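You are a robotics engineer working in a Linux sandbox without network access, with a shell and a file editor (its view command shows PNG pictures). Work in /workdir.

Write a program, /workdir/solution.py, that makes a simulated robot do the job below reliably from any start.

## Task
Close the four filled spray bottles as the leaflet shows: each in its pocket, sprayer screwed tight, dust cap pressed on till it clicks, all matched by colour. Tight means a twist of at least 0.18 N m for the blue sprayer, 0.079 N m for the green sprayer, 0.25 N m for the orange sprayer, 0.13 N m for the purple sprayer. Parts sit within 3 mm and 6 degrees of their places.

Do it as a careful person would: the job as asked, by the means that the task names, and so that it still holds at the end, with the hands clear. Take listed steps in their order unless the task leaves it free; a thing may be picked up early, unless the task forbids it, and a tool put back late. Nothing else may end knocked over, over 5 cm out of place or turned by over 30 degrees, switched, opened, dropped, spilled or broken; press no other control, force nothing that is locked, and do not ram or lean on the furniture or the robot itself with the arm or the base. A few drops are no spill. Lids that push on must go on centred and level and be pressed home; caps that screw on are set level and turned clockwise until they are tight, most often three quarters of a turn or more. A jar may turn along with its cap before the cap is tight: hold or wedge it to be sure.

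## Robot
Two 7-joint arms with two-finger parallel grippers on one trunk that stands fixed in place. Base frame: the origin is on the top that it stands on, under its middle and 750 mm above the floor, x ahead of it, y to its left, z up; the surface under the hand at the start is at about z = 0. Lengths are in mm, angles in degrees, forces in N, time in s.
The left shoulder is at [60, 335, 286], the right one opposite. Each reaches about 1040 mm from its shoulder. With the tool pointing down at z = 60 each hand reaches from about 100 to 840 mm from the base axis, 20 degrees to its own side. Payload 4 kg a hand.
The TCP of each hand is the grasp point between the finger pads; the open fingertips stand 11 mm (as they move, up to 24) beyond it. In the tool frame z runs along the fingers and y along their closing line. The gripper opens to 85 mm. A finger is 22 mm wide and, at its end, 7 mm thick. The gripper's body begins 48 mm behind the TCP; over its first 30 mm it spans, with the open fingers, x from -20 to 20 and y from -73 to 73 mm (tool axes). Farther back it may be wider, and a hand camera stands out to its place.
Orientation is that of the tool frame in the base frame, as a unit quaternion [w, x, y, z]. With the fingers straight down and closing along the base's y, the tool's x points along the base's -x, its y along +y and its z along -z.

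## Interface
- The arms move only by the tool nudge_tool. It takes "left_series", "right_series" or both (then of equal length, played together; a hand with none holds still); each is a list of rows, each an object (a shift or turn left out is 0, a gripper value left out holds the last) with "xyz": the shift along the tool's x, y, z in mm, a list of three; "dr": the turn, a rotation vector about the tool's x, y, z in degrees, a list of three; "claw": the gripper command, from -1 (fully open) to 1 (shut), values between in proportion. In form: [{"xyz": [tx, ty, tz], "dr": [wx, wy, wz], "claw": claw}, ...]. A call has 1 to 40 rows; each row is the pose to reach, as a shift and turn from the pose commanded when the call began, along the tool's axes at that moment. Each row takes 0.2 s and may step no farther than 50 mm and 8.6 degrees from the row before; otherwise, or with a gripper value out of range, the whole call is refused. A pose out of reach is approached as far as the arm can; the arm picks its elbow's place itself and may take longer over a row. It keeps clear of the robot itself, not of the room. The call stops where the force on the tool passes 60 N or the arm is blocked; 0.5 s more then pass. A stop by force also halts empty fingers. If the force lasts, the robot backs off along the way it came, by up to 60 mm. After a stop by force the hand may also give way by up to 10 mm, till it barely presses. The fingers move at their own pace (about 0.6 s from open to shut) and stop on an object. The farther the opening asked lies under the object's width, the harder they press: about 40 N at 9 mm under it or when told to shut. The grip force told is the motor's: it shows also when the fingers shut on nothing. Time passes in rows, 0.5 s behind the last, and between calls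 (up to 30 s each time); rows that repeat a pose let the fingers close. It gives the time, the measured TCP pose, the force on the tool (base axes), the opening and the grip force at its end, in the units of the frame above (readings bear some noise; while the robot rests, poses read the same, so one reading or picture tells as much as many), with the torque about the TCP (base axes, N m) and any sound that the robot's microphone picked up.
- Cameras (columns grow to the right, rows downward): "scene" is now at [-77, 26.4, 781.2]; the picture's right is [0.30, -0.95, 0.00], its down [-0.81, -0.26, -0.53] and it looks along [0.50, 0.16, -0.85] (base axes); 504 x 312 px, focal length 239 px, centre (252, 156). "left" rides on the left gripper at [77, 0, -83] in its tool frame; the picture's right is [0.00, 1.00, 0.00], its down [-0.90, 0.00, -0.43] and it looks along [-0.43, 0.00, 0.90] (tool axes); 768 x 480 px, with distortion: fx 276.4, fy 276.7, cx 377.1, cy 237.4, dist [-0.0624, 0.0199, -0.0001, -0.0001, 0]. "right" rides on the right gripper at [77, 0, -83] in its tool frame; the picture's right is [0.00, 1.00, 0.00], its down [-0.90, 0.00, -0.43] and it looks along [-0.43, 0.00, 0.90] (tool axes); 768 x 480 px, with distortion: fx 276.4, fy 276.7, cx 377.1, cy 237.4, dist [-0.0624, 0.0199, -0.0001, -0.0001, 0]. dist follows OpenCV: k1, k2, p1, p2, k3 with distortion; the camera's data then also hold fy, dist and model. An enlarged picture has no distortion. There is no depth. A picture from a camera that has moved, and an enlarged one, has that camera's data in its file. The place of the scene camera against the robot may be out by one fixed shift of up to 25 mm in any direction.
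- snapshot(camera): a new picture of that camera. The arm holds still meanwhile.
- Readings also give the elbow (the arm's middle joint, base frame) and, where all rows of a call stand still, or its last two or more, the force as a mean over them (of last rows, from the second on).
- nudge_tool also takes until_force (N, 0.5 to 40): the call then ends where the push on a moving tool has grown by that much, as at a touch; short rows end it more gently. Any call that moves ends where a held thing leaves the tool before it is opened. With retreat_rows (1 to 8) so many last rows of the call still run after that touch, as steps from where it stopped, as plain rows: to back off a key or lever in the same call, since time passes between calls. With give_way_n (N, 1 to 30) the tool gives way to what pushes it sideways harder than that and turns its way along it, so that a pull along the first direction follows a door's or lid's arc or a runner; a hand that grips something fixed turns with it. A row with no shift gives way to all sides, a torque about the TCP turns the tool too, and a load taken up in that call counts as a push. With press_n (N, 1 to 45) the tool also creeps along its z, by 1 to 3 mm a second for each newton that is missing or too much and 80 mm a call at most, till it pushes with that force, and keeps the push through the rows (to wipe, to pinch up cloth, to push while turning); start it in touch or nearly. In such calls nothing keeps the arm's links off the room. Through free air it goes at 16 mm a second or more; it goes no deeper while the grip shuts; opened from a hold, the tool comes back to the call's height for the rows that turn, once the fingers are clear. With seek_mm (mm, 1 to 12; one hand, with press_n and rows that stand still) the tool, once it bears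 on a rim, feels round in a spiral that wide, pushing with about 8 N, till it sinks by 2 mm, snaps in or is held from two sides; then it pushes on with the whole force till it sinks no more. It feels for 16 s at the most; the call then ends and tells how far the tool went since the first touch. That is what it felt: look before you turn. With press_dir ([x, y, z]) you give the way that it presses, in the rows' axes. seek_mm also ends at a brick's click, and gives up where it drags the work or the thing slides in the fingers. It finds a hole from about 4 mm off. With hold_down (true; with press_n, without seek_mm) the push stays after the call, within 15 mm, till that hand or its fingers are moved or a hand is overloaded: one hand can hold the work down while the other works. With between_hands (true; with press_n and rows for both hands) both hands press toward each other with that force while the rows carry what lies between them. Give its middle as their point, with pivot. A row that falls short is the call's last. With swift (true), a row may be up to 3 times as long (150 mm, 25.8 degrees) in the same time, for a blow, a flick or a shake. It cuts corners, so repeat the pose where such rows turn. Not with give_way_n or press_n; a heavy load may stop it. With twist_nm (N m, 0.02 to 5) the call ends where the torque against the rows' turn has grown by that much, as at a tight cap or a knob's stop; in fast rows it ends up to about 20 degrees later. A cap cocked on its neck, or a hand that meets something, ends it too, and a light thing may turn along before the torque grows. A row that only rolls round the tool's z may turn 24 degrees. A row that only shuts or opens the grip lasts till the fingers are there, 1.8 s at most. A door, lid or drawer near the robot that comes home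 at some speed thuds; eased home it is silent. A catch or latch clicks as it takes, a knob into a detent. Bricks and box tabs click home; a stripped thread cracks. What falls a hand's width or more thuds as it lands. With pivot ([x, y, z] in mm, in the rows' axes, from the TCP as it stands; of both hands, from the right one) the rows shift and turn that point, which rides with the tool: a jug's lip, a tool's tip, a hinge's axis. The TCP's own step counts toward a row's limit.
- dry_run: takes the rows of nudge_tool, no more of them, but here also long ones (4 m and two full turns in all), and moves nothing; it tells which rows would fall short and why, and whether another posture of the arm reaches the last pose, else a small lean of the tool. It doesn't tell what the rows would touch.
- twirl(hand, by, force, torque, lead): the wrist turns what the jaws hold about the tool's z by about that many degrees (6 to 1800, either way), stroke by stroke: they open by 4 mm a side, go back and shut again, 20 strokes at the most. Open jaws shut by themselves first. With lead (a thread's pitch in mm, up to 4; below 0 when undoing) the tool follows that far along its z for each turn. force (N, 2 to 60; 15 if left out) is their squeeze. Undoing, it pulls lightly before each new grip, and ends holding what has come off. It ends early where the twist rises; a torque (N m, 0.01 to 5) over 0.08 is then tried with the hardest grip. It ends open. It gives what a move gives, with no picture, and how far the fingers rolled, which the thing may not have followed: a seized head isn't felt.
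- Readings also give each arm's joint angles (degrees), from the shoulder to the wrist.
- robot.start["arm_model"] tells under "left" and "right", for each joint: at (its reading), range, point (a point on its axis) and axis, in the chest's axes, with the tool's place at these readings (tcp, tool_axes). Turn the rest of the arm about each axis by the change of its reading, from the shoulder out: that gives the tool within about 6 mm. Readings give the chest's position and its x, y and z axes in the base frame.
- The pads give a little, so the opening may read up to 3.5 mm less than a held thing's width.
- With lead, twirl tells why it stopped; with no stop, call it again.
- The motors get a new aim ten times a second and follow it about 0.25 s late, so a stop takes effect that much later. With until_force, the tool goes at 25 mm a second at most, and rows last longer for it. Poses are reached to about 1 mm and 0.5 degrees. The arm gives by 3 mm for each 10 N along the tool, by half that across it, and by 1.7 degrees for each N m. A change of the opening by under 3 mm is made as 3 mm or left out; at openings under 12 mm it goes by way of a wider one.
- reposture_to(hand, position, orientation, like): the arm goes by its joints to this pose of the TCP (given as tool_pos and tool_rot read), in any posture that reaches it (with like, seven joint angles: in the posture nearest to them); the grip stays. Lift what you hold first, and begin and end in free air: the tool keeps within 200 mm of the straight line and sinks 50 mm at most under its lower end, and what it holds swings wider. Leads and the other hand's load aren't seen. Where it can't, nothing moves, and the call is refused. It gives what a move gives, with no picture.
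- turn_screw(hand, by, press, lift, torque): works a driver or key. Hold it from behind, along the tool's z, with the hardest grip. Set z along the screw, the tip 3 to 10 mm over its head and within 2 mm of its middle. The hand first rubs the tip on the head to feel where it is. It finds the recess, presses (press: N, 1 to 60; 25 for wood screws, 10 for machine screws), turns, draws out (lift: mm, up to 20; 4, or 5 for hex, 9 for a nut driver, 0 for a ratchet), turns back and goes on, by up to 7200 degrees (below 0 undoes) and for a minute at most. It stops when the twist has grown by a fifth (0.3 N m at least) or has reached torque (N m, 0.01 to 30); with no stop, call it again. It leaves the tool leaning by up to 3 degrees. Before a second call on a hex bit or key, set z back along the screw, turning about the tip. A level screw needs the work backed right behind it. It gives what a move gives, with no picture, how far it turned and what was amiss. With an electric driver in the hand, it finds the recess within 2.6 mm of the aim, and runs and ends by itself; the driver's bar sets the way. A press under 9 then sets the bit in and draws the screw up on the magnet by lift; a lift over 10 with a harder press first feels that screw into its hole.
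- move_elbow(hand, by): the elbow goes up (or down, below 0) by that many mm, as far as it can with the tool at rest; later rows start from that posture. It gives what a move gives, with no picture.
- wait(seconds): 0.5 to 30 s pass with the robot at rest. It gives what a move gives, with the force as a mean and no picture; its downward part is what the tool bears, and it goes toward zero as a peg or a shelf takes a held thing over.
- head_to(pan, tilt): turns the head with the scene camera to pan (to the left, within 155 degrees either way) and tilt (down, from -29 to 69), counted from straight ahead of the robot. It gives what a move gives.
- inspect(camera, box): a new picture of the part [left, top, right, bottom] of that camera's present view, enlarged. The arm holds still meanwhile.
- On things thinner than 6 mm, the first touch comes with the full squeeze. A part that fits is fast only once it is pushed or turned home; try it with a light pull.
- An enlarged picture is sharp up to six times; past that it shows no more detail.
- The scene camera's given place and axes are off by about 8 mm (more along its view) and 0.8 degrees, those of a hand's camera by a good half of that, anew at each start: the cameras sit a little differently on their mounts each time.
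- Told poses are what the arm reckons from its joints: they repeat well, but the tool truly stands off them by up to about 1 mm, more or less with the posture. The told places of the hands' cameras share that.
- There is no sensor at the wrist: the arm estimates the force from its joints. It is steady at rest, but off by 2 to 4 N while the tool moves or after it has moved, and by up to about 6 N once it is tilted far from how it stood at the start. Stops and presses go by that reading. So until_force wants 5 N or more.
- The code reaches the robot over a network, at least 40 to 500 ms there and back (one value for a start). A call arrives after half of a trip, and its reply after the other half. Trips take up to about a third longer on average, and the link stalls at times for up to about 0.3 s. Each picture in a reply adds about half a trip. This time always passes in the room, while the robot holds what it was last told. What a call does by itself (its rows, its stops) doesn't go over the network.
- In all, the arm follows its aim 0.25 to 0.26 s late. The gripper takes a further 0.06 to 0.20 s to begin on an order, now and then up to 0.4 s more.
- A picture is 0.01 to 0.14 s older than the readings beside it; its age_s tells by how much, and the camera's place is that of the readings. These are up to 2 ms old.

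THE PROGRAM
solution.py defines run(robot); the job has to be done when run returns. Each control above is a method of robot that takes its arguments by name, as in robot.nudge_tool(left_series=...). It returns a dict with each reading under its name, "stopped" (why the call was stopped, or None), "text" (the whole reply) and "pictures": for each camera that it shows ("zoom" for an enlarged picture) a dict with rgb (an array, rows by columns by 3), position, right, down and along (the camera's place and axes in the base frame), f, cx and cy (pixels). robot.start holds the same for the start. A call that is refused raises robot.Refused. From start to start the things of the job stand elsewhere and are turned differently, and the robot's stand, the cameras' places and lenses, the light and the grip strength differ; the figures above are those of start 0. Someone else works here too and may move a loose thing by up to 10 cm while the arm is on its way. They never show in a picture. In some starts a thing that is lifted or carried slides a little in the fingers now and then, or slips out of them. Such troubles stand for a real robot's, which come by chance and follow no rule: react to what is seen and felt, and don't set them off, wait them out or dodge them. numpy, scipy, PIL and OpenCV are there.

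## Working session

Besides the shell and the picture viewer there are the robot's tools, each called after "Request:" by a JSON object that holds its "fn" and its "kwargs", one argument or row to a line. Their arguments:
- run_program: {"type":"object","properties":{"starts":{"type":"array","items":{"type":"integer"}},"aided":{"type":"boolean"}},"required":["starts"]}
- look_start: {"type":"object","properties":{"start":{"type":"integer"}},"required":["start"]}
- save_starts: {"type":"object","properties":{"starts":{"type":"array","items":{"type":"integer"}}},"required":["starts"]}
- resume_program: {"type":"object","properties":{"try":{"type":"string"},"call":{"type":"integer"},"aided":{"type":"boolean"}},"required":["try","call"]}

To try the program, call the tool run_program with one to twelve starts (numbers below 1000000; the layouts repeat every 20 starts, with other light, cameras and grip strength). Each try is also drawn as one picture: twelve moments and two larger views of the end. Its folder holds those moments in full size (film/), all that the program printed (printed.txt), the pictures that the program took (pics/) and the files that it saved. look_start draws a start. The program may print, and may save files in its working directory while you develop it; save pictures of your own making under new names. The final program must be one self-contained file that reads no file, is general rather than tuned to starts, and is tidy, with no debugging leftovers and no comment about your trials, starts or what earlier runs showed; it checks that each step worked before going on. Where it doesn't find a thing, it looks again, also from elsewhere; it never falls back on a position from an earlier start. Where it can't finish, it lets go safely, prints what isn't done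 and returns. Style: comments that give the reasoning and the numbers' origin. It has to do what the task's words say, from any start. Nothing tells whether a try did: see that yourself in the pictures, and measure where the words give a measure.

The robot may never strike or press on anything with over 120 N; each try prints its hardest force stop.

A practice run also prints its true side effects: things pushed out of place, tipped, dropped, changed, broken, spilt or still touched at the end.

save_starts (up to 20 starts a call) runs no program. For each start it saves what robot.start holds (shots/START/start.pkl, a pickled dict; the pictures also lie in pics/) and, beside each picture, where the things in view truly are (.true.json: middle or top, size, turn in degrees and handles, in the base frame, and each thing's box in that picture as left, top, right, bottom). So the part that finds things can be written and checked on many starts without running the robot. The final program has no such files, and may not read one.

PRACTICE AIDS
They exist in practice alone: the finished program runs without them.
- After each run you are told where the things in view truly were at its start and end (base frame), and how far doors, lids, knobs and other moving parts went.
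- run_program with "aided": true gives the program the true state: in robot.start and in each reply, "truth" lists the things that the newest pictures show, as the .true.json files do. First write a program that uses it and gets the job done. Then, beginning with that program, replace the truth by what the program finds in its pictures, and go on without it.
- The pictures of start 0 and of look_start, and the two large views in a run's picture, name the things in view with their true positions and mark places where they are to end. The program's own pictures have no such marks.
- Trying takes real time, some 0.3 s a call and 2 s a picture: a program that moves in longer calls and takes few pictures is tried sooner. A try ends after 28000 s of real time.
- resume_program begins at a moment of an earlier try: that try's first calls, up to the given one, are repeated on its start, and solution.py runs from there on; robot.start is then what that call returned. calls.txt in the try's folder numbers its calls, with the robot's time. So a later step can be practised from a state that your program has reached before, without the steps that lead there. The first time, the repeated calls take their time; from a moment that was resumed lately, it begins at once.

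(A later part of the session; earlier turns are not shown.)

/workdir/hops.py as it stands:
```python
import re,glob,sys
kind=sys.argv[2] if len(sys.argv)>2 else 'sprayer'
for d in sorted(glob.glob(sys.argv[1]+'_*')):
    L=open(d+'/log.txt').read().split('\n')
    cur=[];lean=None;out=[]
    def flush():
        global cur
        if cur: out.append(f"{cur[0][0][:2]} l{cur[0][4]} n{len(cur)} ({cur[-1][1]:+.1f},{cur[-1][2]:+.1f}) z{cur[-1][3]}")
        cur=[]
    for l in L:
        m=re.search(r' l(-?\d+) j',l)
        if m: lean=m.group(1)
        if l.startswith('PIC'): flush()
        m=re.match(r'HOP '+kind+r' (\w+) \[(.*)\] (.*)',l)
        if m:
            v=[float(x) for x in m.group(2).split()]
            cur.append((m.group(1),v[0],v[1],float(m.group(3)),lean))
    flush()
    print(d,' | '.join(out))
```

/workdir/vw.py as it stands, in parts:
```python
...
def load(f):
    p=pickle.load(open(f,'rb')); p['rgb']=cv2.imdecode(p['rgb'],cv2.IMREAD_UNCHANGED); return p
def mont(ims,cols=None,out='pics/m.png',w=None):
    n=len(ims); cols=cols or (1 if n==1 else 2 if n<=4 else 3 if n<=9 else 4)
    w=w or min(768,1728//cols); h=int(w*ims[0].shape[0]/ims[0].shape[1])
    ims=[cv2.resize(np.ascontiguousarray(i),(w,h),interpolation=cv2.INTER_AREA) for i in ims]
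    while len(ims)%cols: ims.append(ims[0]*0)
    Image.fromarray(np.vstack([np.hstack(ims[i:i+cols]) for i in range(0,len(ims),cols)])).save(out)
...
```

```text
truly, at the start (base frame, mm): fresh cleaner bottle middle [283.0, 33.0, 48.0], turned -3.0 degrees; mint cleaner bottle middle [381.0, 29.0, 48.0], turned 37.0 degrees; orange cleaner bottle middle [280.0, -27.0, 48.0], turned 77.0 degrees; lavender cleaner bottle middle [378.0, -31.0, 48.0], turned 117.0 degrees; blue sprayer middle [227.0, 352.0, 57.0], turned -106.0 degrees; green sprayer middle [323.0, 325.0, 57.0], turned -106.0 degrees; green dust cap middle [241.0, 400.0, 96.0], turned -16.0 degrees; orange sprayer middle [179.0, 365.0, 57.0], turned -106.0 degrees; orange dust cap middle [289.0, 386.0, 96.0], turned -16.0 degrees; purple sprayer middle [275.0, 338.0, 57.0], turned -106.0 degrees; purple dust cap middle [337.0, 373.0, 96.0], turned -16.0 degrees; filled bottle tray middle [331.0, 1.0, 6.0], turned -93.0 degrees; green sprayer button middle [323.0, 325.0, 114.0], slid to -0.0 (shut 0.0, open 6.0); purple sprayer button middle [275.0, 338.0, 114.0], slid to -0.0 (shut 0.0, open 6.0); capping block middle [252.0, 170.0, 15.0], turned -90.0 degrees; capping leaflet middle [599.0, 124.0, 133.0], turned -89.0 degrees
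truly, at the end (base frame, mm): fresh cleaner bottle middle [289.0, 208.0, 52.0], turned -151.0 degrees; mint cleaner bottle middle [289.0, 133.0, 52.0], turned -33.0 degrees; orange cleaner bottle middle [215.0, 208.0, 52.0], turned 96.0 degrees; lavender cleaner bottle middle [214.0, 134.0, 52.0], turned 45.0 degrees; blue sprayer middle [289.0, 208.0, 60.0], turned 48.0 degrees; blue dust cap middle [289.0, 208.0, 116.0], turned -29.0 degrees; green sprayer middle [289.0, 133.0, 60.0], turned 114.0 degrees; green dust cap middle [289.0, 133.0, 116.0], turned -42.0 degrees; orange sprayer middle [215.0, 208.0, 60.0], turned -146.0 degrees; orange dust cap middle [215.0, 208.0, 116.0], turned -39.0 degrees; purple sprayer middle [214.0, 134.0, 60.0], turned 105.0 degrees; purple dust cap middle [214.0, 134.0, 116.0], turned -53.0 degrees; dust cap middle [345.0, -298.0, 112.0], turned 40.0 degrees; black spray button middle [345.0, -298.0, 113.0], slid to -0.0 (shut 0.0, open 6.0); dust cap middle [422.0, -327.0, 112.0], turned -70.0 degrees; white spray button middle [422.0, -327.0, 113.0], slid to -0.0 (shut 0.0, open 6.0)
truly, parts that move: green sprayer button slides from 0 (shut) to 6 (open) mm: -0 at the start, -0 to -0 on the way, -0 at the end; purple sprayer button slides from 0 (shut) to 6 (open) mm: -0 at the start, -0 to -0 on the way, -0 at the end; blue sprayer button slides from 0 (shut) to 6 (open) mm: -0 at the start, -0 to -0 on the way, -0 at the end; black spray button slides from 0 (shut) to 6 (open) mm: -0 at the start, -0 to -0 on the way, -0 at the end; white spray button slides from 0 (shut) to 6 (open) mm: -0 at the start, -0 to -0 on the way, -0 at the end; orange sprayer button slides from 0 (shut) to 6 (open) mm: -0 at the start, -0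 to -0 on the way, -0 at the end
Not done: the purple cap pressed on (the cap is not where it was), nor the later steps for that colour.
Not done: the orange cap pressed on (the cap is nowhere to be seen standing), nor the later steps for that colour.
Not done: the green cap pressed on (the cap is nowhere to be seen standing), nor the later steps for that colour.
Not done: the blue cap pressed on (the cap is not where it was), nor the later steps for that colour.

start 17: the program ran to its end; ended at 1447 s after 941 calls; force stops 0; side effects: none; picture: runs/022_start17/film.png
truly, at the start (base frame, mm): fresh cleaner bottle middle [336.0, 62.0, 48.0], turned 10.0 degrees; mint cleaner bottle middle [432.0, 79.0, 48.0], turned 50.0 degrees; orange cleaner bottle middle [347.0, 3.0, 48.0], turned 90.0 degrees; lavender cleaner bottle middle [443.0, 20.0, 48.0], turned 130.0 degrees; blue sprayer middle [297.0, 408.0, 57.0], turned -95.0 degrees; blue dust cap middle [251.0, 462.0, 96.0], turned -5.0 degrees; green sprayer middle [396.0, 400.0, 57.0], turned -95.0 degrees; green dust cap middle [301.0, 458.0, 96.0], turned -5.0 degrees; orange sprayer middle [247.0, 412.0, 57.0], turned -95.0 degrees; orange dust cap middle [350.0, 454.0, 96.0], turned -5.0 degrees; purple sprayer middle [347.0, 404.0, 57.0], turned -95.0 degrees; purple dust cap middle [400.0, 450.0, 96.0], turned -5.0 degrees; green sprayer button middle [396.0, 400.0, 114.0], slid to -0.0 (shut 0.0, open 6.0); purple sprayer button middle [347.0, 404.0, 114.0], slid to -0.0 (shut 0.0, open 6.0); blue sprayer button middle [297.0, 408.0, 114.0], slid to -0.0 (shut 0.0, open 6.0); filled bottle tray middle [389.0, 41.0, 6.0], turned -80.0 degrees
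truly, at the end (base frame, mm): fresh cleaner bottle middle [339.0, 258.0, 52.0], turned -61.0 degrees; mint cleaner bottle middle [339.0, 184.0, 52.0], turned -16.0 degrees; orange cleaner bottle middle [265.0, 259.0, 52.0], turned 17.0 degrees; lavender cleaner bottle middle [264.0, 183.0, 52.0], turned 157.0 degrees; blue sprayer middle [339.0, 258.0, 60.0], turned 140.0 degrees; blue dust cap middle [339.0, 258.0, 116.0], turned -16.0 degrees; green sprayer middle [339.0, 184.0, 60.0], turned 130.0 degrees; green dust cap middle [339.0, 184.0, 116.0], turned -28.0 degrees; orange sprayer middle [265.0, 259.0, 60.0], turned 139.0 degrees; orange dust cap middle [265.0, 259.0, 116.0], turned -21.0 degrees; purple sprayer middle [264.0, 183.0, 60.0], turned -145.0 degrees; purple dust cap middle [264.0, 183.0, 116.0], turned -38.0 degrees; dust cap middle [395.0, -248.0, 112.0], turned 40.0 degrees; black spray button middle [395.0, -248.0, 113.0], slid to -0.0 (shut 0.0, open 6.0); sprayer middle [395.0, -248.0, 56.0], turned 40.0 degrees; dust cap middle [472.0, -277.0, 112.0], turned -70.0 degrees
truly, parts that move: green sprayer button slides from 0 (shut) to 6 (open) mm: -0 at the start, -0 to -0 on the way, -0 at the end; purple sprayer button slides from 0 (shut) to 6 (open) mm: -0 at the start, -0 to -0 on the way, -0 at the end; blue sprayer button slides from 0 (shut) to 6 (open) mm: -0 at the start, -0 to -0 on the way, -0 at the end; orange sprayer button slides from 0 (shut) to 6 (open) mm: -0 at the start, -0 to -0 on the way, -0 at the end; black spray button slides from 0 (shut) to 6 (open) mm: -0 at the start, -0 to -0 on the way, -0 at the end
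Not done: the purple cap pressed on (the sprayer is not to be seen), nor the later steps for that colour.
Not done: the orange cap pressed on (the cap is nowhere to be seen standing), nor the later steps for that colour.
Not done: the green cap pressed on (the cap is nowhere to be seen standing), nor the later steps for that colour.
Not done: the blue cap pressed on (the cap is not where it was), nor the later steps for that colour.

start 19: the program ran to its end; ended at 1282 s after 800 calls; force stops 0; side effects: none; picture: runs/022_start19/film.png
truly, at the start (base frame, mm): fresh cleaner bottle middle [245.0, 10.0, 48.0], turned 14.0 degrees; mint cleaner bottle middle [339.0, 33.0, 48.0], turned 54.0 degrees; orange cleaner bottle middle [259.0, -48.0, 48.0], turned 94.0 degrees; lavender cleaner bottle middle [354.0, -25.0, 48.0], turned 134.0 degrees; blue sprayer middle [265.0, 370.0, 57.0], turned -91.0 degrees; blue dust cap middle [217.0, 421.0, 96.0], turned -1.0 degrees; green sprayer middle [365.0, 368.0, 57.0], turned -91.0 degrees; green dust cap middle [267.0, 420.0, 96.0], turned -1.0 degrees; orange sprayer middle [215.0, 371.0, 57.0], turned -91.0 degrees; orange dust cap middle [317.0, 419.0, 96.0], turned -1.0 degrees; purple sprayer middle [315.0, 369.0, 57.0], turned -91.0 degrees; purple dust cap middle [367.0, 418.0, 96.0], turned -1.0 degrees; purple sprayer button middle [315.0, 369.0, 114.0], slid to -0.0 (shut 0.0, open 6.0); blue sprayer button middle [265.0, 370.0, 114.0], slid to -0.0 (shut 0.0, open 6.0); green sprayer button middle [365.0, 368.0, 114.0], slid to -0.0 (shut 0.0, open 6.0); orange sprayer button middle [215.0, 371.0, 114.0], slid to -0.0 (shut 0.0, open 6.0)
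truly, at the end (base frame, mm): fresh cleaner bottle middle [289.0, 208.0, 52.0], turned -136.0 degrees; mint cleaner bottle middle [289.0, 133.0, 52.0], turned -16.0 degrees; orange cleaner bottle middle [215.0, 208.0, 52.0], turned -65.0 degrees; lavender cleaner bottle middle [214.0, 133.0, 52.0], turned 64.0 degrees; blue sprayer middle [289.0, 208.0, 60.0], turned 46.0 degrees; blue dust cap middle [289.0, 208.0, 116.0], turned -29.0 degrees; green sprayer middle [289.0, 133.0, 60.0], turned 114.0 degrees; green dust cap middle [289.0, 133.0, 116.0], turned -41.0 degrees; orange sprayer middle [215.0, 208.0, 60.0], turned 35.0 degrees; orange dust cap middle [215.0, 208.0, 116.0], turned -40.0 degrees; purple sprayer middle [214.0, 133.0, 60.0], turned 103.0 degrees; purple dust cap middle [214.0, 133.0, 116.0], turned -54.0 degrees; dust cap middle [345.0, -298.0, 112.0], turned 40.0 degrees; black spray button middle [345.0, -298.0, 113.0], slid to -0.0 (shut 0.0, open 6.0); dust cap middle [422.0, -327.0, 112.0], turned -70.0 degrees; white spray button middle [422.0, -327.0, 113.0], slid to -0.0 (shut 0.0, open 6.0)
truly, parts that move: purple sprayer button slides from 0 (shut) to 6 (open) mm: -0 at the start, -0 to -0 on the way, -0 at the end; blue sprayer button slides from 0 (shut) to 6 (open) mm: -0 at the start, -0 to -0 on the way, -0 at the end; green sprayer button slides from 0 (shut) to 6 (open) mm: -0 at the start, -0 to -0 on the way, -0 at the end; orange sprayer button slides from 0 (shut) to 6 (open) mm: -0 at the start, -0 to -0 on the way, -0 at the end; black spray button slides from 0 (shut) to 6 (open) mm: -0 at the start, -0 to -0 on the way, -0 at the end; white spray button slides from 0 (shut) to 6 (open) mm: -0 at the start, -0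 to -0 on the way, -0 at the end
Not done: the purple cap pressed on (the sprayer is not to be seen), nor the later steps for that colour.
Not done: the orange cap pressed on (the cap is nowhere to be seen standing), nor the later steps for that colour.
Not done: the green cap pressed on (the cap is nowhere to be seen standing), nor the later steps for that colour.
Not done: the blue cap pressed on (the cap is not where it was), nor the later steps for that colour.

start 27: the program ran to its end; ended at 1526 s after 896 calls; force stops 0; side effects: none; picture: runs/022_start27/film.png
truly, at the start (base frame, mm): fresh cleaner bottle middle [327.0, 100.0, 48.0], turned -3.0 degrees; mint cleaner bottle middle [425.0, 95.0, 48.0], turned 37.0 degrees; orange cleaner bottle middle [325.0, 40.0, 48.0], turned 77.0 degrees; lavender cleaner bottle middle [422.0, 35.0, 48.0], turned 117.0 degrees; blue sprayer middle [310.0, 439.0, 57.0], turned -72.0 degrees; blue dust cap middle [247.0, 471.0, 96.0], turned 18.0 degrees; green sprayer middle [405.0, 471.0, 57.0], turned -72.0 degrees; green dust cap middle [295.0, 486.0, 96.0], turned 18.0 degrees; orange sprayer middle [263.0, 423.0, 57.0], turned -72.0 degrees; orange dust cap middle [342.0, 502.0, 96.0], turned 18.0 degrees; purple sprayer middle [358.0, 455.0, 57.0], turned -72.0 degrees; purple dust cap middle [390.0, 518.0, 96.0], turned 18.0 degrees; filled bottle tray middle [375.0, 68.0, 6.0], turned -93.0 degrees; green sprayer button middle [405.0, 471.0, 114.0], slid to -0.0 (shut 0.0, open 6.0); purple sprayer button middle [358.0, 455.0, 114.0], slid to -0.0 (shut 0.0, open 6.0); dust cap middle [395.0, -198.0, 112.0], turned 40.0 degrees
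truly, at the end (base frame, mm): fresh cleaner bottle middle [340.0, 309.0, 52.0], turned -144.0 degrees; mint cleaner bottle middle [336.0, 235.0, 52.0], turned -35.0 degrees; orange cleaner bottle middle [265.0, 314.0, 52.0], turned 138.0 degrees; lavender cleaner bottle middle [262.0, 238.0, 52.0], turned 64.0 degrees; blue sprayer middle [340.0, 309.0, 60.0], turned 58.0 degrees; blue dust cap middle [340.0, 309.0, 116.0], turned -6.0 degrees; green sprayer middle [336.0, 235.0, 60.0], turned 132.0 degrees; green dust cap middle [336.0, 235.0, 116.0], turned -20.0 degrees; orange sprayer middle [265.0, 314.0, 60.0], turned -82.0 degrees; orange dust cap middle [342.0, 502.0, 96.0], turned 18.0 degrees; purple sprayer middle [343.0, 463.0, 64.0], turned -59.0 degrees; purple dust cap middle [390.0, 518.0, 96.0], turned 18.0 degrees; dust cap middle [395.0, -198.0, 112.0], turned 40.0 degrees; black spray button middle [395.0, -198.0, 113.0], slid to -0.0 (shut 0.0, open 6.0); sprayer middle [395.0, -198.0, 56.0], turned 40.0 degrees; dust cap middle [472.0, -227.0, 112.0], turned -70.0 degrees
truly, parts that move: green sprayer button slides from 0 (shut) to 6 (open) mm: -0 at the start, -0 to -0 on the way, -0 at the end; purple sprayer button slides from 0 (shut) to 6 (open) mm: -0 at the start, -0 to -0 on the way, -0 at the end; blue sprayer button slides from 0 (shut) to 6 (open) mm: -0 at the start, -0 to -0 on the way, -0 at the end; orange sprayer button slides from 0 (shut) to 6 (open) mm: -0 at the start, -0 to -0 on the way, -0 at the end; black spray button slides from 0 (shut) to 6 (open) mm: -0 at the start, -0 to -0 on the way, -0 at the end; white spray button slides from 0 (shut) to 6 (open) mm: -0 at the start, -0 to -0 on the way, -0 at the end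; pink spray button slides from 0 (shut) to 6 (open) mm: -0 at the start, -0 to -0 on the way, -0 at the end
Not done: the purple sprayer onto its bottle (the sprayer is nowhere to be seen standing), nor the later steps for that colour.
Not done: the orange sprayer screwed tight (stopped in row 2 (right hand): the arm was blocked; the commanded pose is now the measured one), nor the later steps for that colour.
Not done: the green cap pressed on (the cap is not where it was), nor the later steps for that colour.
Not done: the blue cap pressed on (the cap is not where it was), nor the later steps for that colour.

start 33: the program ran to its end; ended at 1108 s after 777 calls; force stops 0; side effects: none; picture: runs/022_start33/film.png
truly, at the start (base frame, mm): fresh cleaner bottle middle [308.0, 132.0, 48.0], turned 3.0 degrees; mint cleaner bottle middle [406.0, 137.0, 48.0], turned 43.0 degrees; orange cleaner bottle middle [311.0, 73.0, 48.0], turned 83.0 degrees; lavender cleaner bottle middle [408.0, 77.0, 48.0], turned 123.0 degrees; blue sprayer middle [287.0, 451.0, 57.0], turned -97.0 degrees; green sprayer middle [386.0, 438.0, 57.0], turned -97.0 degrees; green dust cap middle [293.0, 501.0, 96.0], turned -7.0 degrees; orange sprayer middle [237.0, 458.0, 57.0], turned -97.0 degrees; orange dust cap middle [343.0, 494.0, 96.0], turned -7.0 degrees; purple sprayer middle [336.0, 445.0, 57.0], turned -97.0 degrees; purple dust cap middle [392.0, 488.0, 96.0], turned -7.0 degrees; green sprayer button middle [386.0, 438.0, 114.0], slid to -0.0 (shut 0.0, open 6.0); purple sprayer button middle [336.0, 445.0, 114.0], slid to -0.0 (shut 0.0, open 6.0); blue sprayer button middle [287.0, 451.0, 114.0], slid to -0.0 (shut 0.0, open 6.0);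 filled bottle tray middle [358.0, 105.0, 6.0], turned -87.0 degrees; dust cap middle [395.0, -198.0, 112.0], turned 40.0 degrees
truly, at the end (base frame, mm): fresh cleaner bottle middle [341.0, 309.0, 52.0], turned -130.0 degrees; mint cleaner bottle middle [339.0, 233.0, 52.0], turned -24.0 degrees; orange cleaner bottle middle [266.0, 308.0, 52.0], turned -65.0 degrees; lavender cleaner bottle middle [265.0, 234.0, 52.0], turned 56.0 degrees; blue sprayer middle [341.0, 309.0, 60.0], turned 63.0 degrees; blue dust cap middle [341.0, 309.0, 116.0], turned -5.0 degrees; green sprayer middle [339.0, 233.0, 60.0], turned 137.0 degrees; green dust cap middle [339.0, 233.0, 116.0], turned -20.0 degrees; orange sprayer middle [266.0, 308.0, 60.0], turned 75.0 degrees; orange dust cap middle [343.0, 494.0, 96.0], turned -7.0 degrees; purple sprayer middle [265.0, 234.0, 60.0], turned 118.0 degrees; purple dust cap middle [265.0, 234.0, 116.0], turned -22.0 degrees; dust cap middle [395.0, -198.0, 112.0], turned 40.0 degrees; black spray button middle [395.0, -198.0, 113.0], slid to -0.0 (shut 0.0, open 6.0); sprayer middle [395.0, -198.0, 56.0], turned 40.0 degrees; dust cap middle [472.0, -227.0, 112.0], turned -70.0 degrees
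truly, parts that move: green sprayer button slides from 0 (shut) to 6 (open) mm: -0 at the start, -0 to -0 on the way, -0 at the end; purple sprayer button slides from 0 (shut) to 6 (open) mm: -0 at the start, -0 to -0 on the way, -0 at the end; blue sprayer button slides from 0 (shut) to 6 (open) mm: -0 at the start, -0 to -0 on the way, -0 at the end; black spray button slides from 0 (shut) to 6 (open) mm: -0 at the start, -0 to -0 on the way, -0 at the end; orange sprayer button slides from 0 (shut) to 6 (open) mm: -0 at the start, -0 to -0 on the way, -0 at the end; white spray button slides from 0 (shut) to 6 (open) mm: -0 at the start, -0 to -0 on the way, -0 at the end; pink spray button slides from 0 (shut) to 6 (open) mm: -0 at the start, -0 to -0 on the way, -0 at the end
Not done: the orange sprayer screwed tight (stopped in row 2 (right hand): the arm was blocked; the commanded pose is now the measured one), nor the later steps for that colour.
Not done: the purple cap pressed on (the cap is nowhere to be seen standing), nor the later steps for that colour.
Not done: the green cap pressed on (the cap is nowhere to be seen standing), nor the later steps for that colour.
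Not done: the blue cap pressed on (the sprayer is not to be seen), nor the later steps for that colour.

start 38: the program ran to its end; ended at 1329 s after 884 calls; force stops 0; side effects: none; picture: runs/022_start38/film.png
truly, at the start (base frame, mm): fresh cleaner bottle middle [230.0, 115.0, 48.0], turned 3.0 degrees; mint cleaner bottle middle [328.0, 121.0, 48.0], turned 43.0 degrees; orange cleaner bottle middle [234.0, 55.0, 48.0], turned 83.0 degrees; lavender cleaner bottle middle [331.0, 61.0, 48.0], turned 123.0 degrees; blue sprayer middle [194.0, 433.0, 57.0], turned -82.0 degrees; green sprayer middle [293.0, 446.0, 57.0], turned -82.0 degrees; green dust cap middle [187.0, 482.0, 96.0], turned 8.0 degrees; orange dust cap middle [237.0, 489.0, 96.0], turned 8.0 degrees; purple sprayer middle [244.0, 439.0, 57.0], turned -82.0 degrees; purple dust cap middle [286.0, 496.0, 96.0], turned 8.0 degrees; capping leaflet middle [524.0, 158.0, 133.0], turned -83.0 degrees; green sprayer button middle [293.0, 446.0, 114.0], slid to -0.0 (shut 0.0, open 6.0); purple sprayer button middle [244.0, 439.0, 114.0], slid to -0.0 (shut 0.0, open 6.0); filled bottle tray middle [281.0, 88.0, 6.0], turned -87.0 degrees; pink spray button middle [452.0, -195.0, 106.0], slid to -0.0 (shut 0.0, open 6.0); blue sprayer button middle [194.0, 433.0, 114.0], slid to -0.0 (shut 0.0, open 6.0)
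truly, at the end (base frame, mm): fresh cleaner bottle middle [278.0, 308.0, 52.0], turned 27.0 degrees; mint cleaner bottle middle [277.0, 233.0, 52.0], turned -23.0 degrees; orange cleaner bottle middle [204.0, 309.0, 52.0], turned -79.0 degrees; lavender cleaner bottle middle [133.0, 238.0, 37.0], turned -89.0 degrees; blue sprayer middle [278.0, 308.0, 60.0], turned -119.0 degrees; blue dust cap middle [278.0, 308.0, 116.0], turned -7.0 degrees; green sprayer middle [277.0, 233.0, 60.0], turned 132.0 degrees; green dust cap middle [277.0, 233.0, 116.0], turned -25.0 degrees; orange sprayer middle [204.0, 309.0, 60.0], turned 60.0 degrees; orange dust cap middle [204.0, 309.0, 116.0], turned -11.0 degrees; purple sprayer middle [126.0, 237.0, 34.0], turned -158.0 degrees; purple dust cap middle [75.0, 230.0, 14.0], turned -37.0 degrees; dust cap middle [372.0, -227.0, 112.0], turned -70.0 degrees; white spray button middle [372.0, -227.0, 113.0], slid to -0.0 (shut 0.0, open 6.0); dust cap middle [295.0, -198.0, 112.0], turned 40.0 degrees; black spray button middle [295.0, -198.0, 113.0], slid to -0.0 (shut 0.0, open 6.0)
truly, parts that move: green sprayer button slides from 0 (shut) to 6 (open) mm: -0 at the start, -0 to -0 on the way, -0 at the end; purple sprayer button slides from 0 (shut) to 6 (open) mm: -0 at the start, -0 to -0 on the way, -0 at the end; pink spray button slides from 0 (shut) to 6 (open) mm: -0 at the start, -0 to -0 on the way, -0 at the end; blue sprayer button slides from 0 (shut) to 6 (open) mm: -0 at the start, -0 to -0 on the way, -0 at the end; orange sprayer button slides from 0 (shut) to 6 (open) mm: -0 at the start, -0 to -0 on the way, -0 at the end; white spray button slides from 0 (shut) to 6 (open) mm: -0 at the start, -0 to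 -0 on the way, -0 at the end; black spray button slides from 0 (shut) to 6 (open) mm: -0 at the start, -0 to -0 on the way, -0 at the end
Not done: the purple cap pressed on (the cap is nowhere to be seen standing), nor the later steps for that colour.
Not done: the orange cap pressed on (the cap is nowhere to be seen standing), nor the later steps for that colour.
Not done: the green cap pressed on (the cap is nowhere to be seen standing), nor the later steps for that colour.
Not done: the blue cap pressed on (the cap is not where it was), nor the later steps for that colour.
```

```bash
cd /workdir/runs; for d in 022_*; do echo "== $d"; grep -E "SETBACK" $d/log.txt | grep -v "cap pressed" | sed 's/SETBACK the {} //' | cut -c1-130 | uniq -c; done; python3 ../hops.py 022 bottle | sed 's/ l-\?0//g' | grep -E "n[2-9]"; grep -h HOOK 022_*/log.txt | cut -c1-120
```

```text
== 022_start0
      1 sprayer screwed tight orange it did not get tight
== 022_start14
      1 bottle into its pocket purple the bottle does not stand in its pocket
      1 sprayer screwed tight orange it did not get tight
== 022_start15
      4 sprayer screwed tight orange it did not get tight
== 022_start16
      1 sprayer screwed tight orange it did not get tight
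== 022_start17
      2 sprayer screwed tight orange it did not get tight
== 022_start19
== 022_start27
      1 bottle into its pocket purple stopped in row 5 (right hand): the held thing left the tool; the commanded pose is now the measured 
      1 sprayer onto its bottle purple stopped in row 5 (left hand): the held thing left the tool; the commanded pose is now the measured 
      3 sprayer onto its bottle purple the sprayer is nowhere to be seen standing
      4 sprayer screwed tight orange stopped in row 2 (right hand): the arm was blocked; the commanded pose is now the measured one
== 022_start3
      1 sprayer screwed tight blue stopped in row 2 (right hand): the arm was blocked; the commanded pose is now the measured one
      1 sprayer screwed tight orange it did not get tight
== 022_start33
      4 sprayer screwed tight orange stopped in row 2 (right hand): the arm was blocked; the commanded pose is now the measured one
== 022_start38
      1 sprayer screwed tight orange it did not get tight
== 022_start5
      1 bottle into its pocket purple the bottle is not where it was
      3 bottle into its pocket purple the bottle is nowhere to be seen standing
      1 bottle into its pocket green the bottle is not where it was
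      3 bottle into its pocket green the bottle is nowhere to be seen standing
      2 sprayer screwed tight orange it did not get tight
== 022_start8
      4 sprayer screwed tight orange stopped in row 2 (right hand): the arm was blocked; the commanded pose is now the measured one
022_start14 bl n1 (+0.4,-0.3) z8.2 | or n1 (+0.4,-0.1) z8.3 | gr n1 (+0.5,+0.2) z8.1 | pu n1 (-0.3,-0.6) z5.8 | pu n3 (+0.2,+0.3) z8.0
022_start17 bl n1 (-0.3,-0.3) z8.2 | or n1 (+0.0,+0.6) z8.7 | gr n3 (-0.0,+0.0) z8.2 | pu n1 (-0.4,-0.3) z8.2
022_start3 bl n3 (+0.2,+0.3) z8.0 | gr n1 (-0.1,-0.1) z8.0 | or n1 (+0.0,+0.3) z7.9 | pu n1 (+0.1,-0.9) z8.1
022_start5 bl n3 (+0.5,-0.4) z6.1 | or n1 (-0.5,-0.4) z8.4
HOOK green 0.0 95.9 [ 2.3 -0.2  0.2] [-1.2  0.2  0. ] [-2.8  0.3 -3.6] -6.8
HOOK blue 0.0 95.9 [2.6 0.5 0.7] [-1.  -0.3  0.3] [-3.4  0.3 -3.5] -7.3
HOOK green 0.0 96.3 [2.7 0.4 0.8] [-1.6  0.  -0.6] [-2.5 -0.5 -2.9] -7.4
HOOK orange 0.0 96.1 [ 2.7 -0.1  0.2] [-1.3  0.6 -0.1] [-2.2 -0.1 -3.3] -7.6
HOOK green 0.0 96.2 [2.4 0.3 0.1] [-2.1 -0.   0.4] [-2.  -0.1 -3.3] -7.2
HOOK blue 0.0 96.3 [2.7 0.4 0.9] [-1.1  0.1 -0.2] [-3.1  0.1 -4. ] -7.6
HOOK orange 0.0 96.3 [ 2.9  0.2 -0.2] [-1.6 -0.6 -0.3] [-2.6  0.4 -2.6] -7.5
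HOOK green 0.0 95.7 [2.5 0.1 0.3] [-1.2  0.5  0.3] [-2.4 -0.4 -4.3] -7.5
HOOK orange 0.0 96.2 [2.7 0.  0.1] [-1.3 -0.7 -0.1] [-2.7  0.3 -2.9] -7.3
HOOK green 0.0 96.1 [2.2 0.3 0.8] [-0.5  0.4 -0.4] [-2.6 -0.6 -3.5] -7.3
HOOK purple 0.0 96.0 [ 2.6 -0.4  0.2] [-1.6  0.5  0. ] [-2.4 -0.5 -3.6] -7.3
HOOK blue 0.0 96.3 [2.4 0.5 0.6] [-1.2  0.   0.4] [-2.5 -0.3 -3.9] -7.4
HOOK orange 0.0 96.2 [ 2.3 -0.5  0.6] [-1.4  0.6 -0.2] [-2.1 -0.4 -3.4] -7.3
HOOK purple 0.0 96.6 [ 2.5 -0.1  0.7] [-1.3  0.7  0.2] [-2.5 -0.1 -3.8] -7.6
HOOK blue 0.0 95.7 [ 3.  -0.4  0.4] [-1.9 -0.1  0.1] [-2.4  0.9 -3.4] -7.5
HOOK green 0.0 96.2 [ 2.6 -0.   1.4] [-1.1  0.4 -0.7] [-2.6 -0.4 -3.8] -7.8
HOOK orange 0.0 95.6 [ 2.2 -0.6 -0.2] [-0.9  0.1  0.2] [-2.8  0.1 -3.4] -7.6
HOOK green 0.0 96.4 [2.8 0.6 0.4] [-1.1  0.2 -0. ] [-2.7  0.  -3.7] -7.5
HOOK purple 0.0 95.1 [ 2.2 -0.8  0.3] [-1.   0.   0.5] [-2.5  0.1 -3.3] -7.5
HOOK blue 0.0 95.4 [ 2.2 -0.5  0.9] [-1.  -0.4 -0.1] [-2.6  1.2 -3. ] -7.7
HOOK green 0.0 96.1 [2.4 0.  0.5] [-1.2 -0.1  0.1] [-2.7  0.5 -4.1] -7.7
HOOK purple 0.0 96.1 [ 2.6 -0.8  0.2] [-1.2  1.  -0. ] [-2.6 -0.5 -3.3] -7.5
HOOK orange 0.0 96.0 [ 2.5 -0.7  0.3] [-1.5  0.3  0.1] [-2.5 -0.3 -3.7] -7.4
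HOOK green 0.0 96.2 [ 2.3  0.1 -0.2] [-0.9  0.1 -0.2] [-2.8  0.1 -2.7] -7.3
HOOK purple 0.0 96.2 [ 2.5 -0.2  0.4] [-1.6 -0.1 -0.8] [-2.9  0.  -3.1] -7.7
HOOK blue 0.0 96.4 [2.2 0.1 0.4] [-1.8  0.1  0.1] [-2.1 -0.2 -3.7] -7.5
```

```bash
cd /workdir/runs; awk '/PIC .* survey_cap/{f=1} f{print} /SETBACK/{if(f) exit}' 022_start0/log.txt | cut -c1-220 | sed 's/ j \[[^]]*\]//' | head -50; ls 022_start0/*capped* | head -3; cat ../vw.py
```

```text
PIC 126 survey_cap
FIND cap green [299.2 424.1  82. ] 0.93 err [ 0.2 -0.9  0.2]
FIND cap purple [397.6 441.8  82. ] 0.99 err [ 0.6 -0.2  0.2]
FIND cap blue [250.5 415.2  82. ] 0.97 err [ 0.5 -0.8  0.2]
FIND cap orange [348.6 433.   82. ] 0.96 err [ 0.6 -1.   0.2]
  [774] l n3  [397.6, 442.0, 199.4] h10 l0 F [0.4, 0.5, 0.6] Tz 0.18 w 36.4 0.0 ey 381 
  [775] l n3  [397.5, 441.8, 166.1] h10 l0 F [1.9, 2.0, -0.5] Tz 0.04 w 36.4 0.0 ey 390 
PIC 127 hover_cap_purple
FIND cap purple [397.6 442.   82. ] 0.87 err [0.6 0.  0.2]
  [777] l n3  [397.2, 441.8, 150.6] h10 l-0 F [1.2, 1.4, -0.8] Tz 0.11 w 36.4 0.0 ey 394 
  [779] l n5 {'until_force': 8} [398.1, 441.6, 115.1] h10 l-0 F [0.8, 2.3, 1.5] Tz 0.29 w 36.4 0.0 ey 404 
  [781] l n1  [398.2, 441.6, 115.2] h10 l-0 F [0.9, 2.3, 1.5] Tz 0.3 w 19.0 19.3 ey 404 
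PIC 128 gripped_cap_purple
INHAND cap purple False 0.0 1.0 [-0.1  0.2  0. ] err [-0.3 -0.7  0.2]
  [783] l n5  [397.7, 441.9, 183.8] h10 l-0 F [0.6, 0.9, 0.0] Tz 0.25 w 19.0 19.4 ey 384 
  [787] l n14  [265.5, 181.6, 202.1] h-37 l-0 F [-0.1, 2.9, 0.5] Tz 0.17 w 19.0 20.0 ey 336 
PIC 129 over_cap_purple
INHAND cap purple True (np.float64(-0.3), np.float64(0.0), np.float64(0.96)) 0.96 [ 0.2 -0.4  0. ] err [-0.5  0.   0.1]
FIND sprayer purple [264.5 183.   85. ] 0.9 err [ 0.5 -1.   0.2]
  [789] l n3  [264.2, 183.0, 164.2] h-37 l-0 F [3.3, 3.0, 1.0] Tz 0.32 w 19.0 19.0 ey 333 
  [790] l n3  [264.9, 181.9, 164.3] h-37 l-0 F [3.4, 2.9, 0.8] Tz 0.31 w 19.0 20.2 ey 333 
  [792] l n18 {'until_force': 6} [265.8, 181.8, 158.6] h-37 l-0 F [3.1, 1.7, 0.9] Tz 0.05 w 19.0 19.5 ey 332 ['TOUCH']
HOP cap purple [0.66 0.48 0.  ] 125.4
  [793] l n3  [265.4, 182.3, 164.0] h-37 l0 F [2.8, 0.9, -0.3] Tz 0.11 w 19.0 19.3 ey 332 
  [795] l n3  [265.8, 181.5, 163.9] h-37 l-0 F [3.0, 1.2, -0.3] Tz 0.12 w 19.0 19.9 ey 332 
  [796] l n18 {'until_force': 6} [266.3, 181.3, 158.6] h-37 l-0 F [1.7, 0.4, 0.5] Tz 0.07 w 19.0 19.4 ey 331 ['TOUCH']
HOP cap purple [0.12 0.27 0.  ] 125.4
  [798] l n3  [262.7, 183.9, 164.2] h-37 l-0 F [2.3, 0.1, -1.2] Tz 0.05 w 19.0 19.7 ey 333 
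  [799] l n3  [263.9, 183.0, 163.9] h-37 l-0 F [1.8, 0.9, -1.0] Tz 0.05 w 19.0 19.4 ey 333 
  [803] l n18 {'until_force': 6} [264.2, 183.3, 135.8] h-37 l-0 F [1.4, 0.8, 1.3] Tz 0.17 w 19.0 19.7 ey 326 ['TOUCH']
HOP cap purple [0.7 0.2 0. ] 102.6
  [805] l n6 {'press_n': 16.0} [264.6, 182.5, 133.7] h-37 l0 F [1.7, 2.4, 12.3] Tz 0.15 w 19.0 19.4 ey 325 ['heard: snap']
CAPPRESS purple 16.0 [264.27 182.92 100.5 ] True
  [807] l n4 {'press_n': 2.0} [264.0, 183.5, 134.0] h-37 l0 F [2.5, 0.0, 1.3] Tz 0.14 w 19.0 19.8 ey 325 
  [808] l n1  [263.9, 183.6, 132.9] h-37 l0 F [1.9, 0.9, 1.9] Tz 0.11 w 34.3 0.1 ey 325 
  [810] l n3  [263.6, 183.8, 183.6] h-36 l0 F [2.4, 0.6, -0.9] Tz 0.09 w 34.3 0.1 ey 335 
PIC 130 capped_purple
FIND cap purple
CAP purple True {'centre': [264.0, 184.0, 116.0], 'yaw': -37.0, 'tilt': 0, 'foot_top_z': [102.0, 130.0]}
SETBACK the {} cap pressed on purple the cap does not sit on its sprayer
022_start0/130_capped_purple.pkl
022_start0/150_capped_orange.pkl
022_start0/170_capped_green.pkl
import sys,pickle,glob,numpy as np,cv2
from PIL import Image
def load(f):
    p=pickle.load(open(f,'rb')); p['rgb']=cv2.imdecode(p['rgb'],cv2.IMREAD_UNCHANGED); return p
def mont(ims,cols=None,out='pics/m.png',w=None):
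    n=len(ims); cols=cols or (1 if n==1 else 2 if n<=4 else 3 if n<=9 else 4)
    w=w or min(768,1728//cols); h=int(w*ims[0].shape[0]/ims[0].shape[1])
    ims=[cv2.resize(np.ascontiguousarray(i),(w,h),interpolation=cv2.INTER_AREA) for i in ims]
    while len(ims)%cols: ims.append(ims[0]*0)
    Image.fromarray(np.vstack([np.hstack(ims[i:i+cols]) for i in range(0,len(ims),cols)])).save(out)
if __name__=='__main__':
    fs=[f for a in sys.argv[1:] for f in sorted(glob.glob(a))]; print(fs)
    mont([load(f)['rgb'][::-1,::-1] for f in fs])
```

```bash
cd /workdir; python3 - <<'E'
from vw import *
fs=['runs/022_start0/130_capped_purple.pkl','runs/022_start0/150_capped_orange.pkl','runs/022_start0/170_capped_green.pkl']+sorted(glob.glob('runs/022_start38/*capped*'))[:3]
ims=[load(f)['rgb'][::-1,::-1][40:320,210:560] for f in fs]
mont(ims,3,w=520)
E
cd runs; awk '/PIC .* capped_purple/{f=1} f{print} /PIC .* hover_cap_orange/{if(f) exit}' 022_start38/log.txt | cut -c1-200 | sed 's/ j \[[^]]*\]//' | grep -v "^FIND cap purple$" | head -42
```

```text
PIC 171 capped_purple
FIND cap purple [207.2 229.9 101.5] 0.68 err [ 5.2 -5.1 -0.3]
CAP purple True {'centre': [202.0, 235.0, 116.0], 'yaw': -35.0, 'tilt': 0, 'foot_top_z': [102.0, 130.0]}
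SETBACK the {} cap pressed on purple the cap does not sit on its sprayer
  [881] l n1  [201.9, 234.0, 185.6] h-36 l6 F [-0.2, 0.9, 1.2] Tz -0.06 w 48.4 0.1 ey 335 
  [882] l n2  [202.0, 234.0, 195.3] h-36 l6 F [-0.9, 1.2, 0.1] Tz -0.17 w 48.4 0.0 ey 335 
PIC 172 setback
  [883] l n2  [202.7, 234.3, 195.2] h-36 l6 F [-1.1, 0.8, -0.3] Tz -0.21 w 48.4 0.1 ey 335 
  [886] l n9  [308.9, 445.1, 251.2] h0 l-0 F [-0.9, 0.3, 0.5] Tz -0.09 w 85.0 0.1 ey 333 
PIC 173 relocate_cap_purple
FIND cap purple [198.2 230.7  82. ] 0.69 err [ -3.8  -4.3 -19.8]
  [889] l n2  [308.8, 445.1, 251.1] h-0 l-0 F [-1.0, 0.7, -0.1] Tz -0.19 w 85.0 0.0 ey 333 
  [892] l n12  [280.0, 384.2, 249.8] h-69 l0 F [-0.5, 2.0, 0.3] Tz -0.22 w 85.0 0.1 ey 321 
PIC 174 relocate_cap_purple
FIND cap purple [179.4 215.3  30. ] 0.63 err [-22.6 -19.7 -71.8]
  [895] l n2  [280.0, 384.2, 249.7] h-70 l0 F [-0.6, 2.1, 0.5] Tz -0.14 w 85.0 0.2 ey 321 
  [897] l n8  [349.3, 426.1, 250.6] h-30 l-0 F [-0.1, 0.2, -0.3] Tz -0.17 w 85.0 0.0 ey 344 
PIC 175 relocate_cap_purple
FIND cap purple [197.9 231.3  82. ] 0.7 err [ -4.1  -3.7 -19.8]
RELOCATED cap purple [198.03 231.    82.  ] [ -4.   -4.  -19.8]
  [901] l n8  [200.3, 231.7, 198.9] h8 l12 F [0.1, 1.3, -0.2] Tz -0.34 w 36.3 0.0 ey 336 
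  [903] l n3  [201.1, 231.0, 167.0] h8 l12 F [0.0, 1.1, 0.7] Tz -0.05 w 36.3 0.0 ey 335 
PIC 176 hover_cap_purple
FIND cap purple [184.2 231.7  82. ] 0.68 err [-17.8  -3.3 -19.8]
  [904] l n3  [187.4, 232.7, 151.8] h8 l12 F [1.3, 1.4, 0.6] Tz 0.11 w 36.3 0.0 ey 335 
  [906] l n5 {'until_force': 8} [186.6, 231.8, 116.8] h8 l12 F [0.8, -0.4, 1.0] Tz -0.04 w 36.3 0.0 ey 333 
  [908] l n1  [186.6, 231.8, 116.7] h8 l12 F [0.9, -0.5, 1.0] Tz -0.05 w 16.8 18.3 ey 333 
PIC 177 gripped_cap_purple
INHAND cap purple False 0.0 0.0 [0. 0. 0.] err [-19.8  -2.4 -19.8]
  [910] l n5  [186.4, 231.8, 184.6] h8 l12 F [-0.4, -0.1, -0.2] Tz -0.42 w 16.8 18.3 ey 336 
  [912] l n8  [204.3, 231.9, 204.6] h-36 l12 F [-0.4, -0.2, 0.0] Tz -0.05 w 14.4 0.1 ey 336 ['stopped in row 8 (left hand): the held thing left the tool; the commanded pos
SETBACK the {} cap pressed on purple stopped in row 8 (left hand): the held thing left the tool; the commanded pose is now the measured one
  [913] l n1  [203.9, 231.7, 204.6] h-36 l12 F [-0.1, -0.5, -0.5] Tz 0.03 w 30.4 0.0 ey 336 
  [914] l n2  [203.9, 231.7, 204.6] h-36 l12 F [-0.2, -0.4, -0.5] Tz 0.04 w 30.4 0.1 ey 336 
PIC 178 setback
  [915] l n2  [204.7, 232.2, 204.6] h-36 l12 F [-0.1, 0.4, -0.3] Tz 0.0 w 30.4 0.0 ey 336 
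  [918] l n9  [309.4, 445.2, 249.9] h-0 l0 F [-0.6, 0.2, -1.0] Tz -0.15 w 85.0 0.0 ey 334 
PIC 179 relocate_cap_purple
  [921] l n2  [309.4, 445.1, 249.9] h-0 l0 F [-0.6, 0.2, -0.9] Tz -0.16 w 85.0 0.0 ey 334 
  [924] l n12  [280.6, 384.1, 249.6] h-70 l0 F [0.7, 1.9, 0.2] Tz -0.35 w 85.0 0.1 ey 323 
PIC 180 relocate_cap_purple
  [928] l n2  [280.6, 384.2, 249.6] h-70 l0 F [0.8, 1.9, 0.1] Tz -0.35 w 85.0 0.1 ey 323 
```

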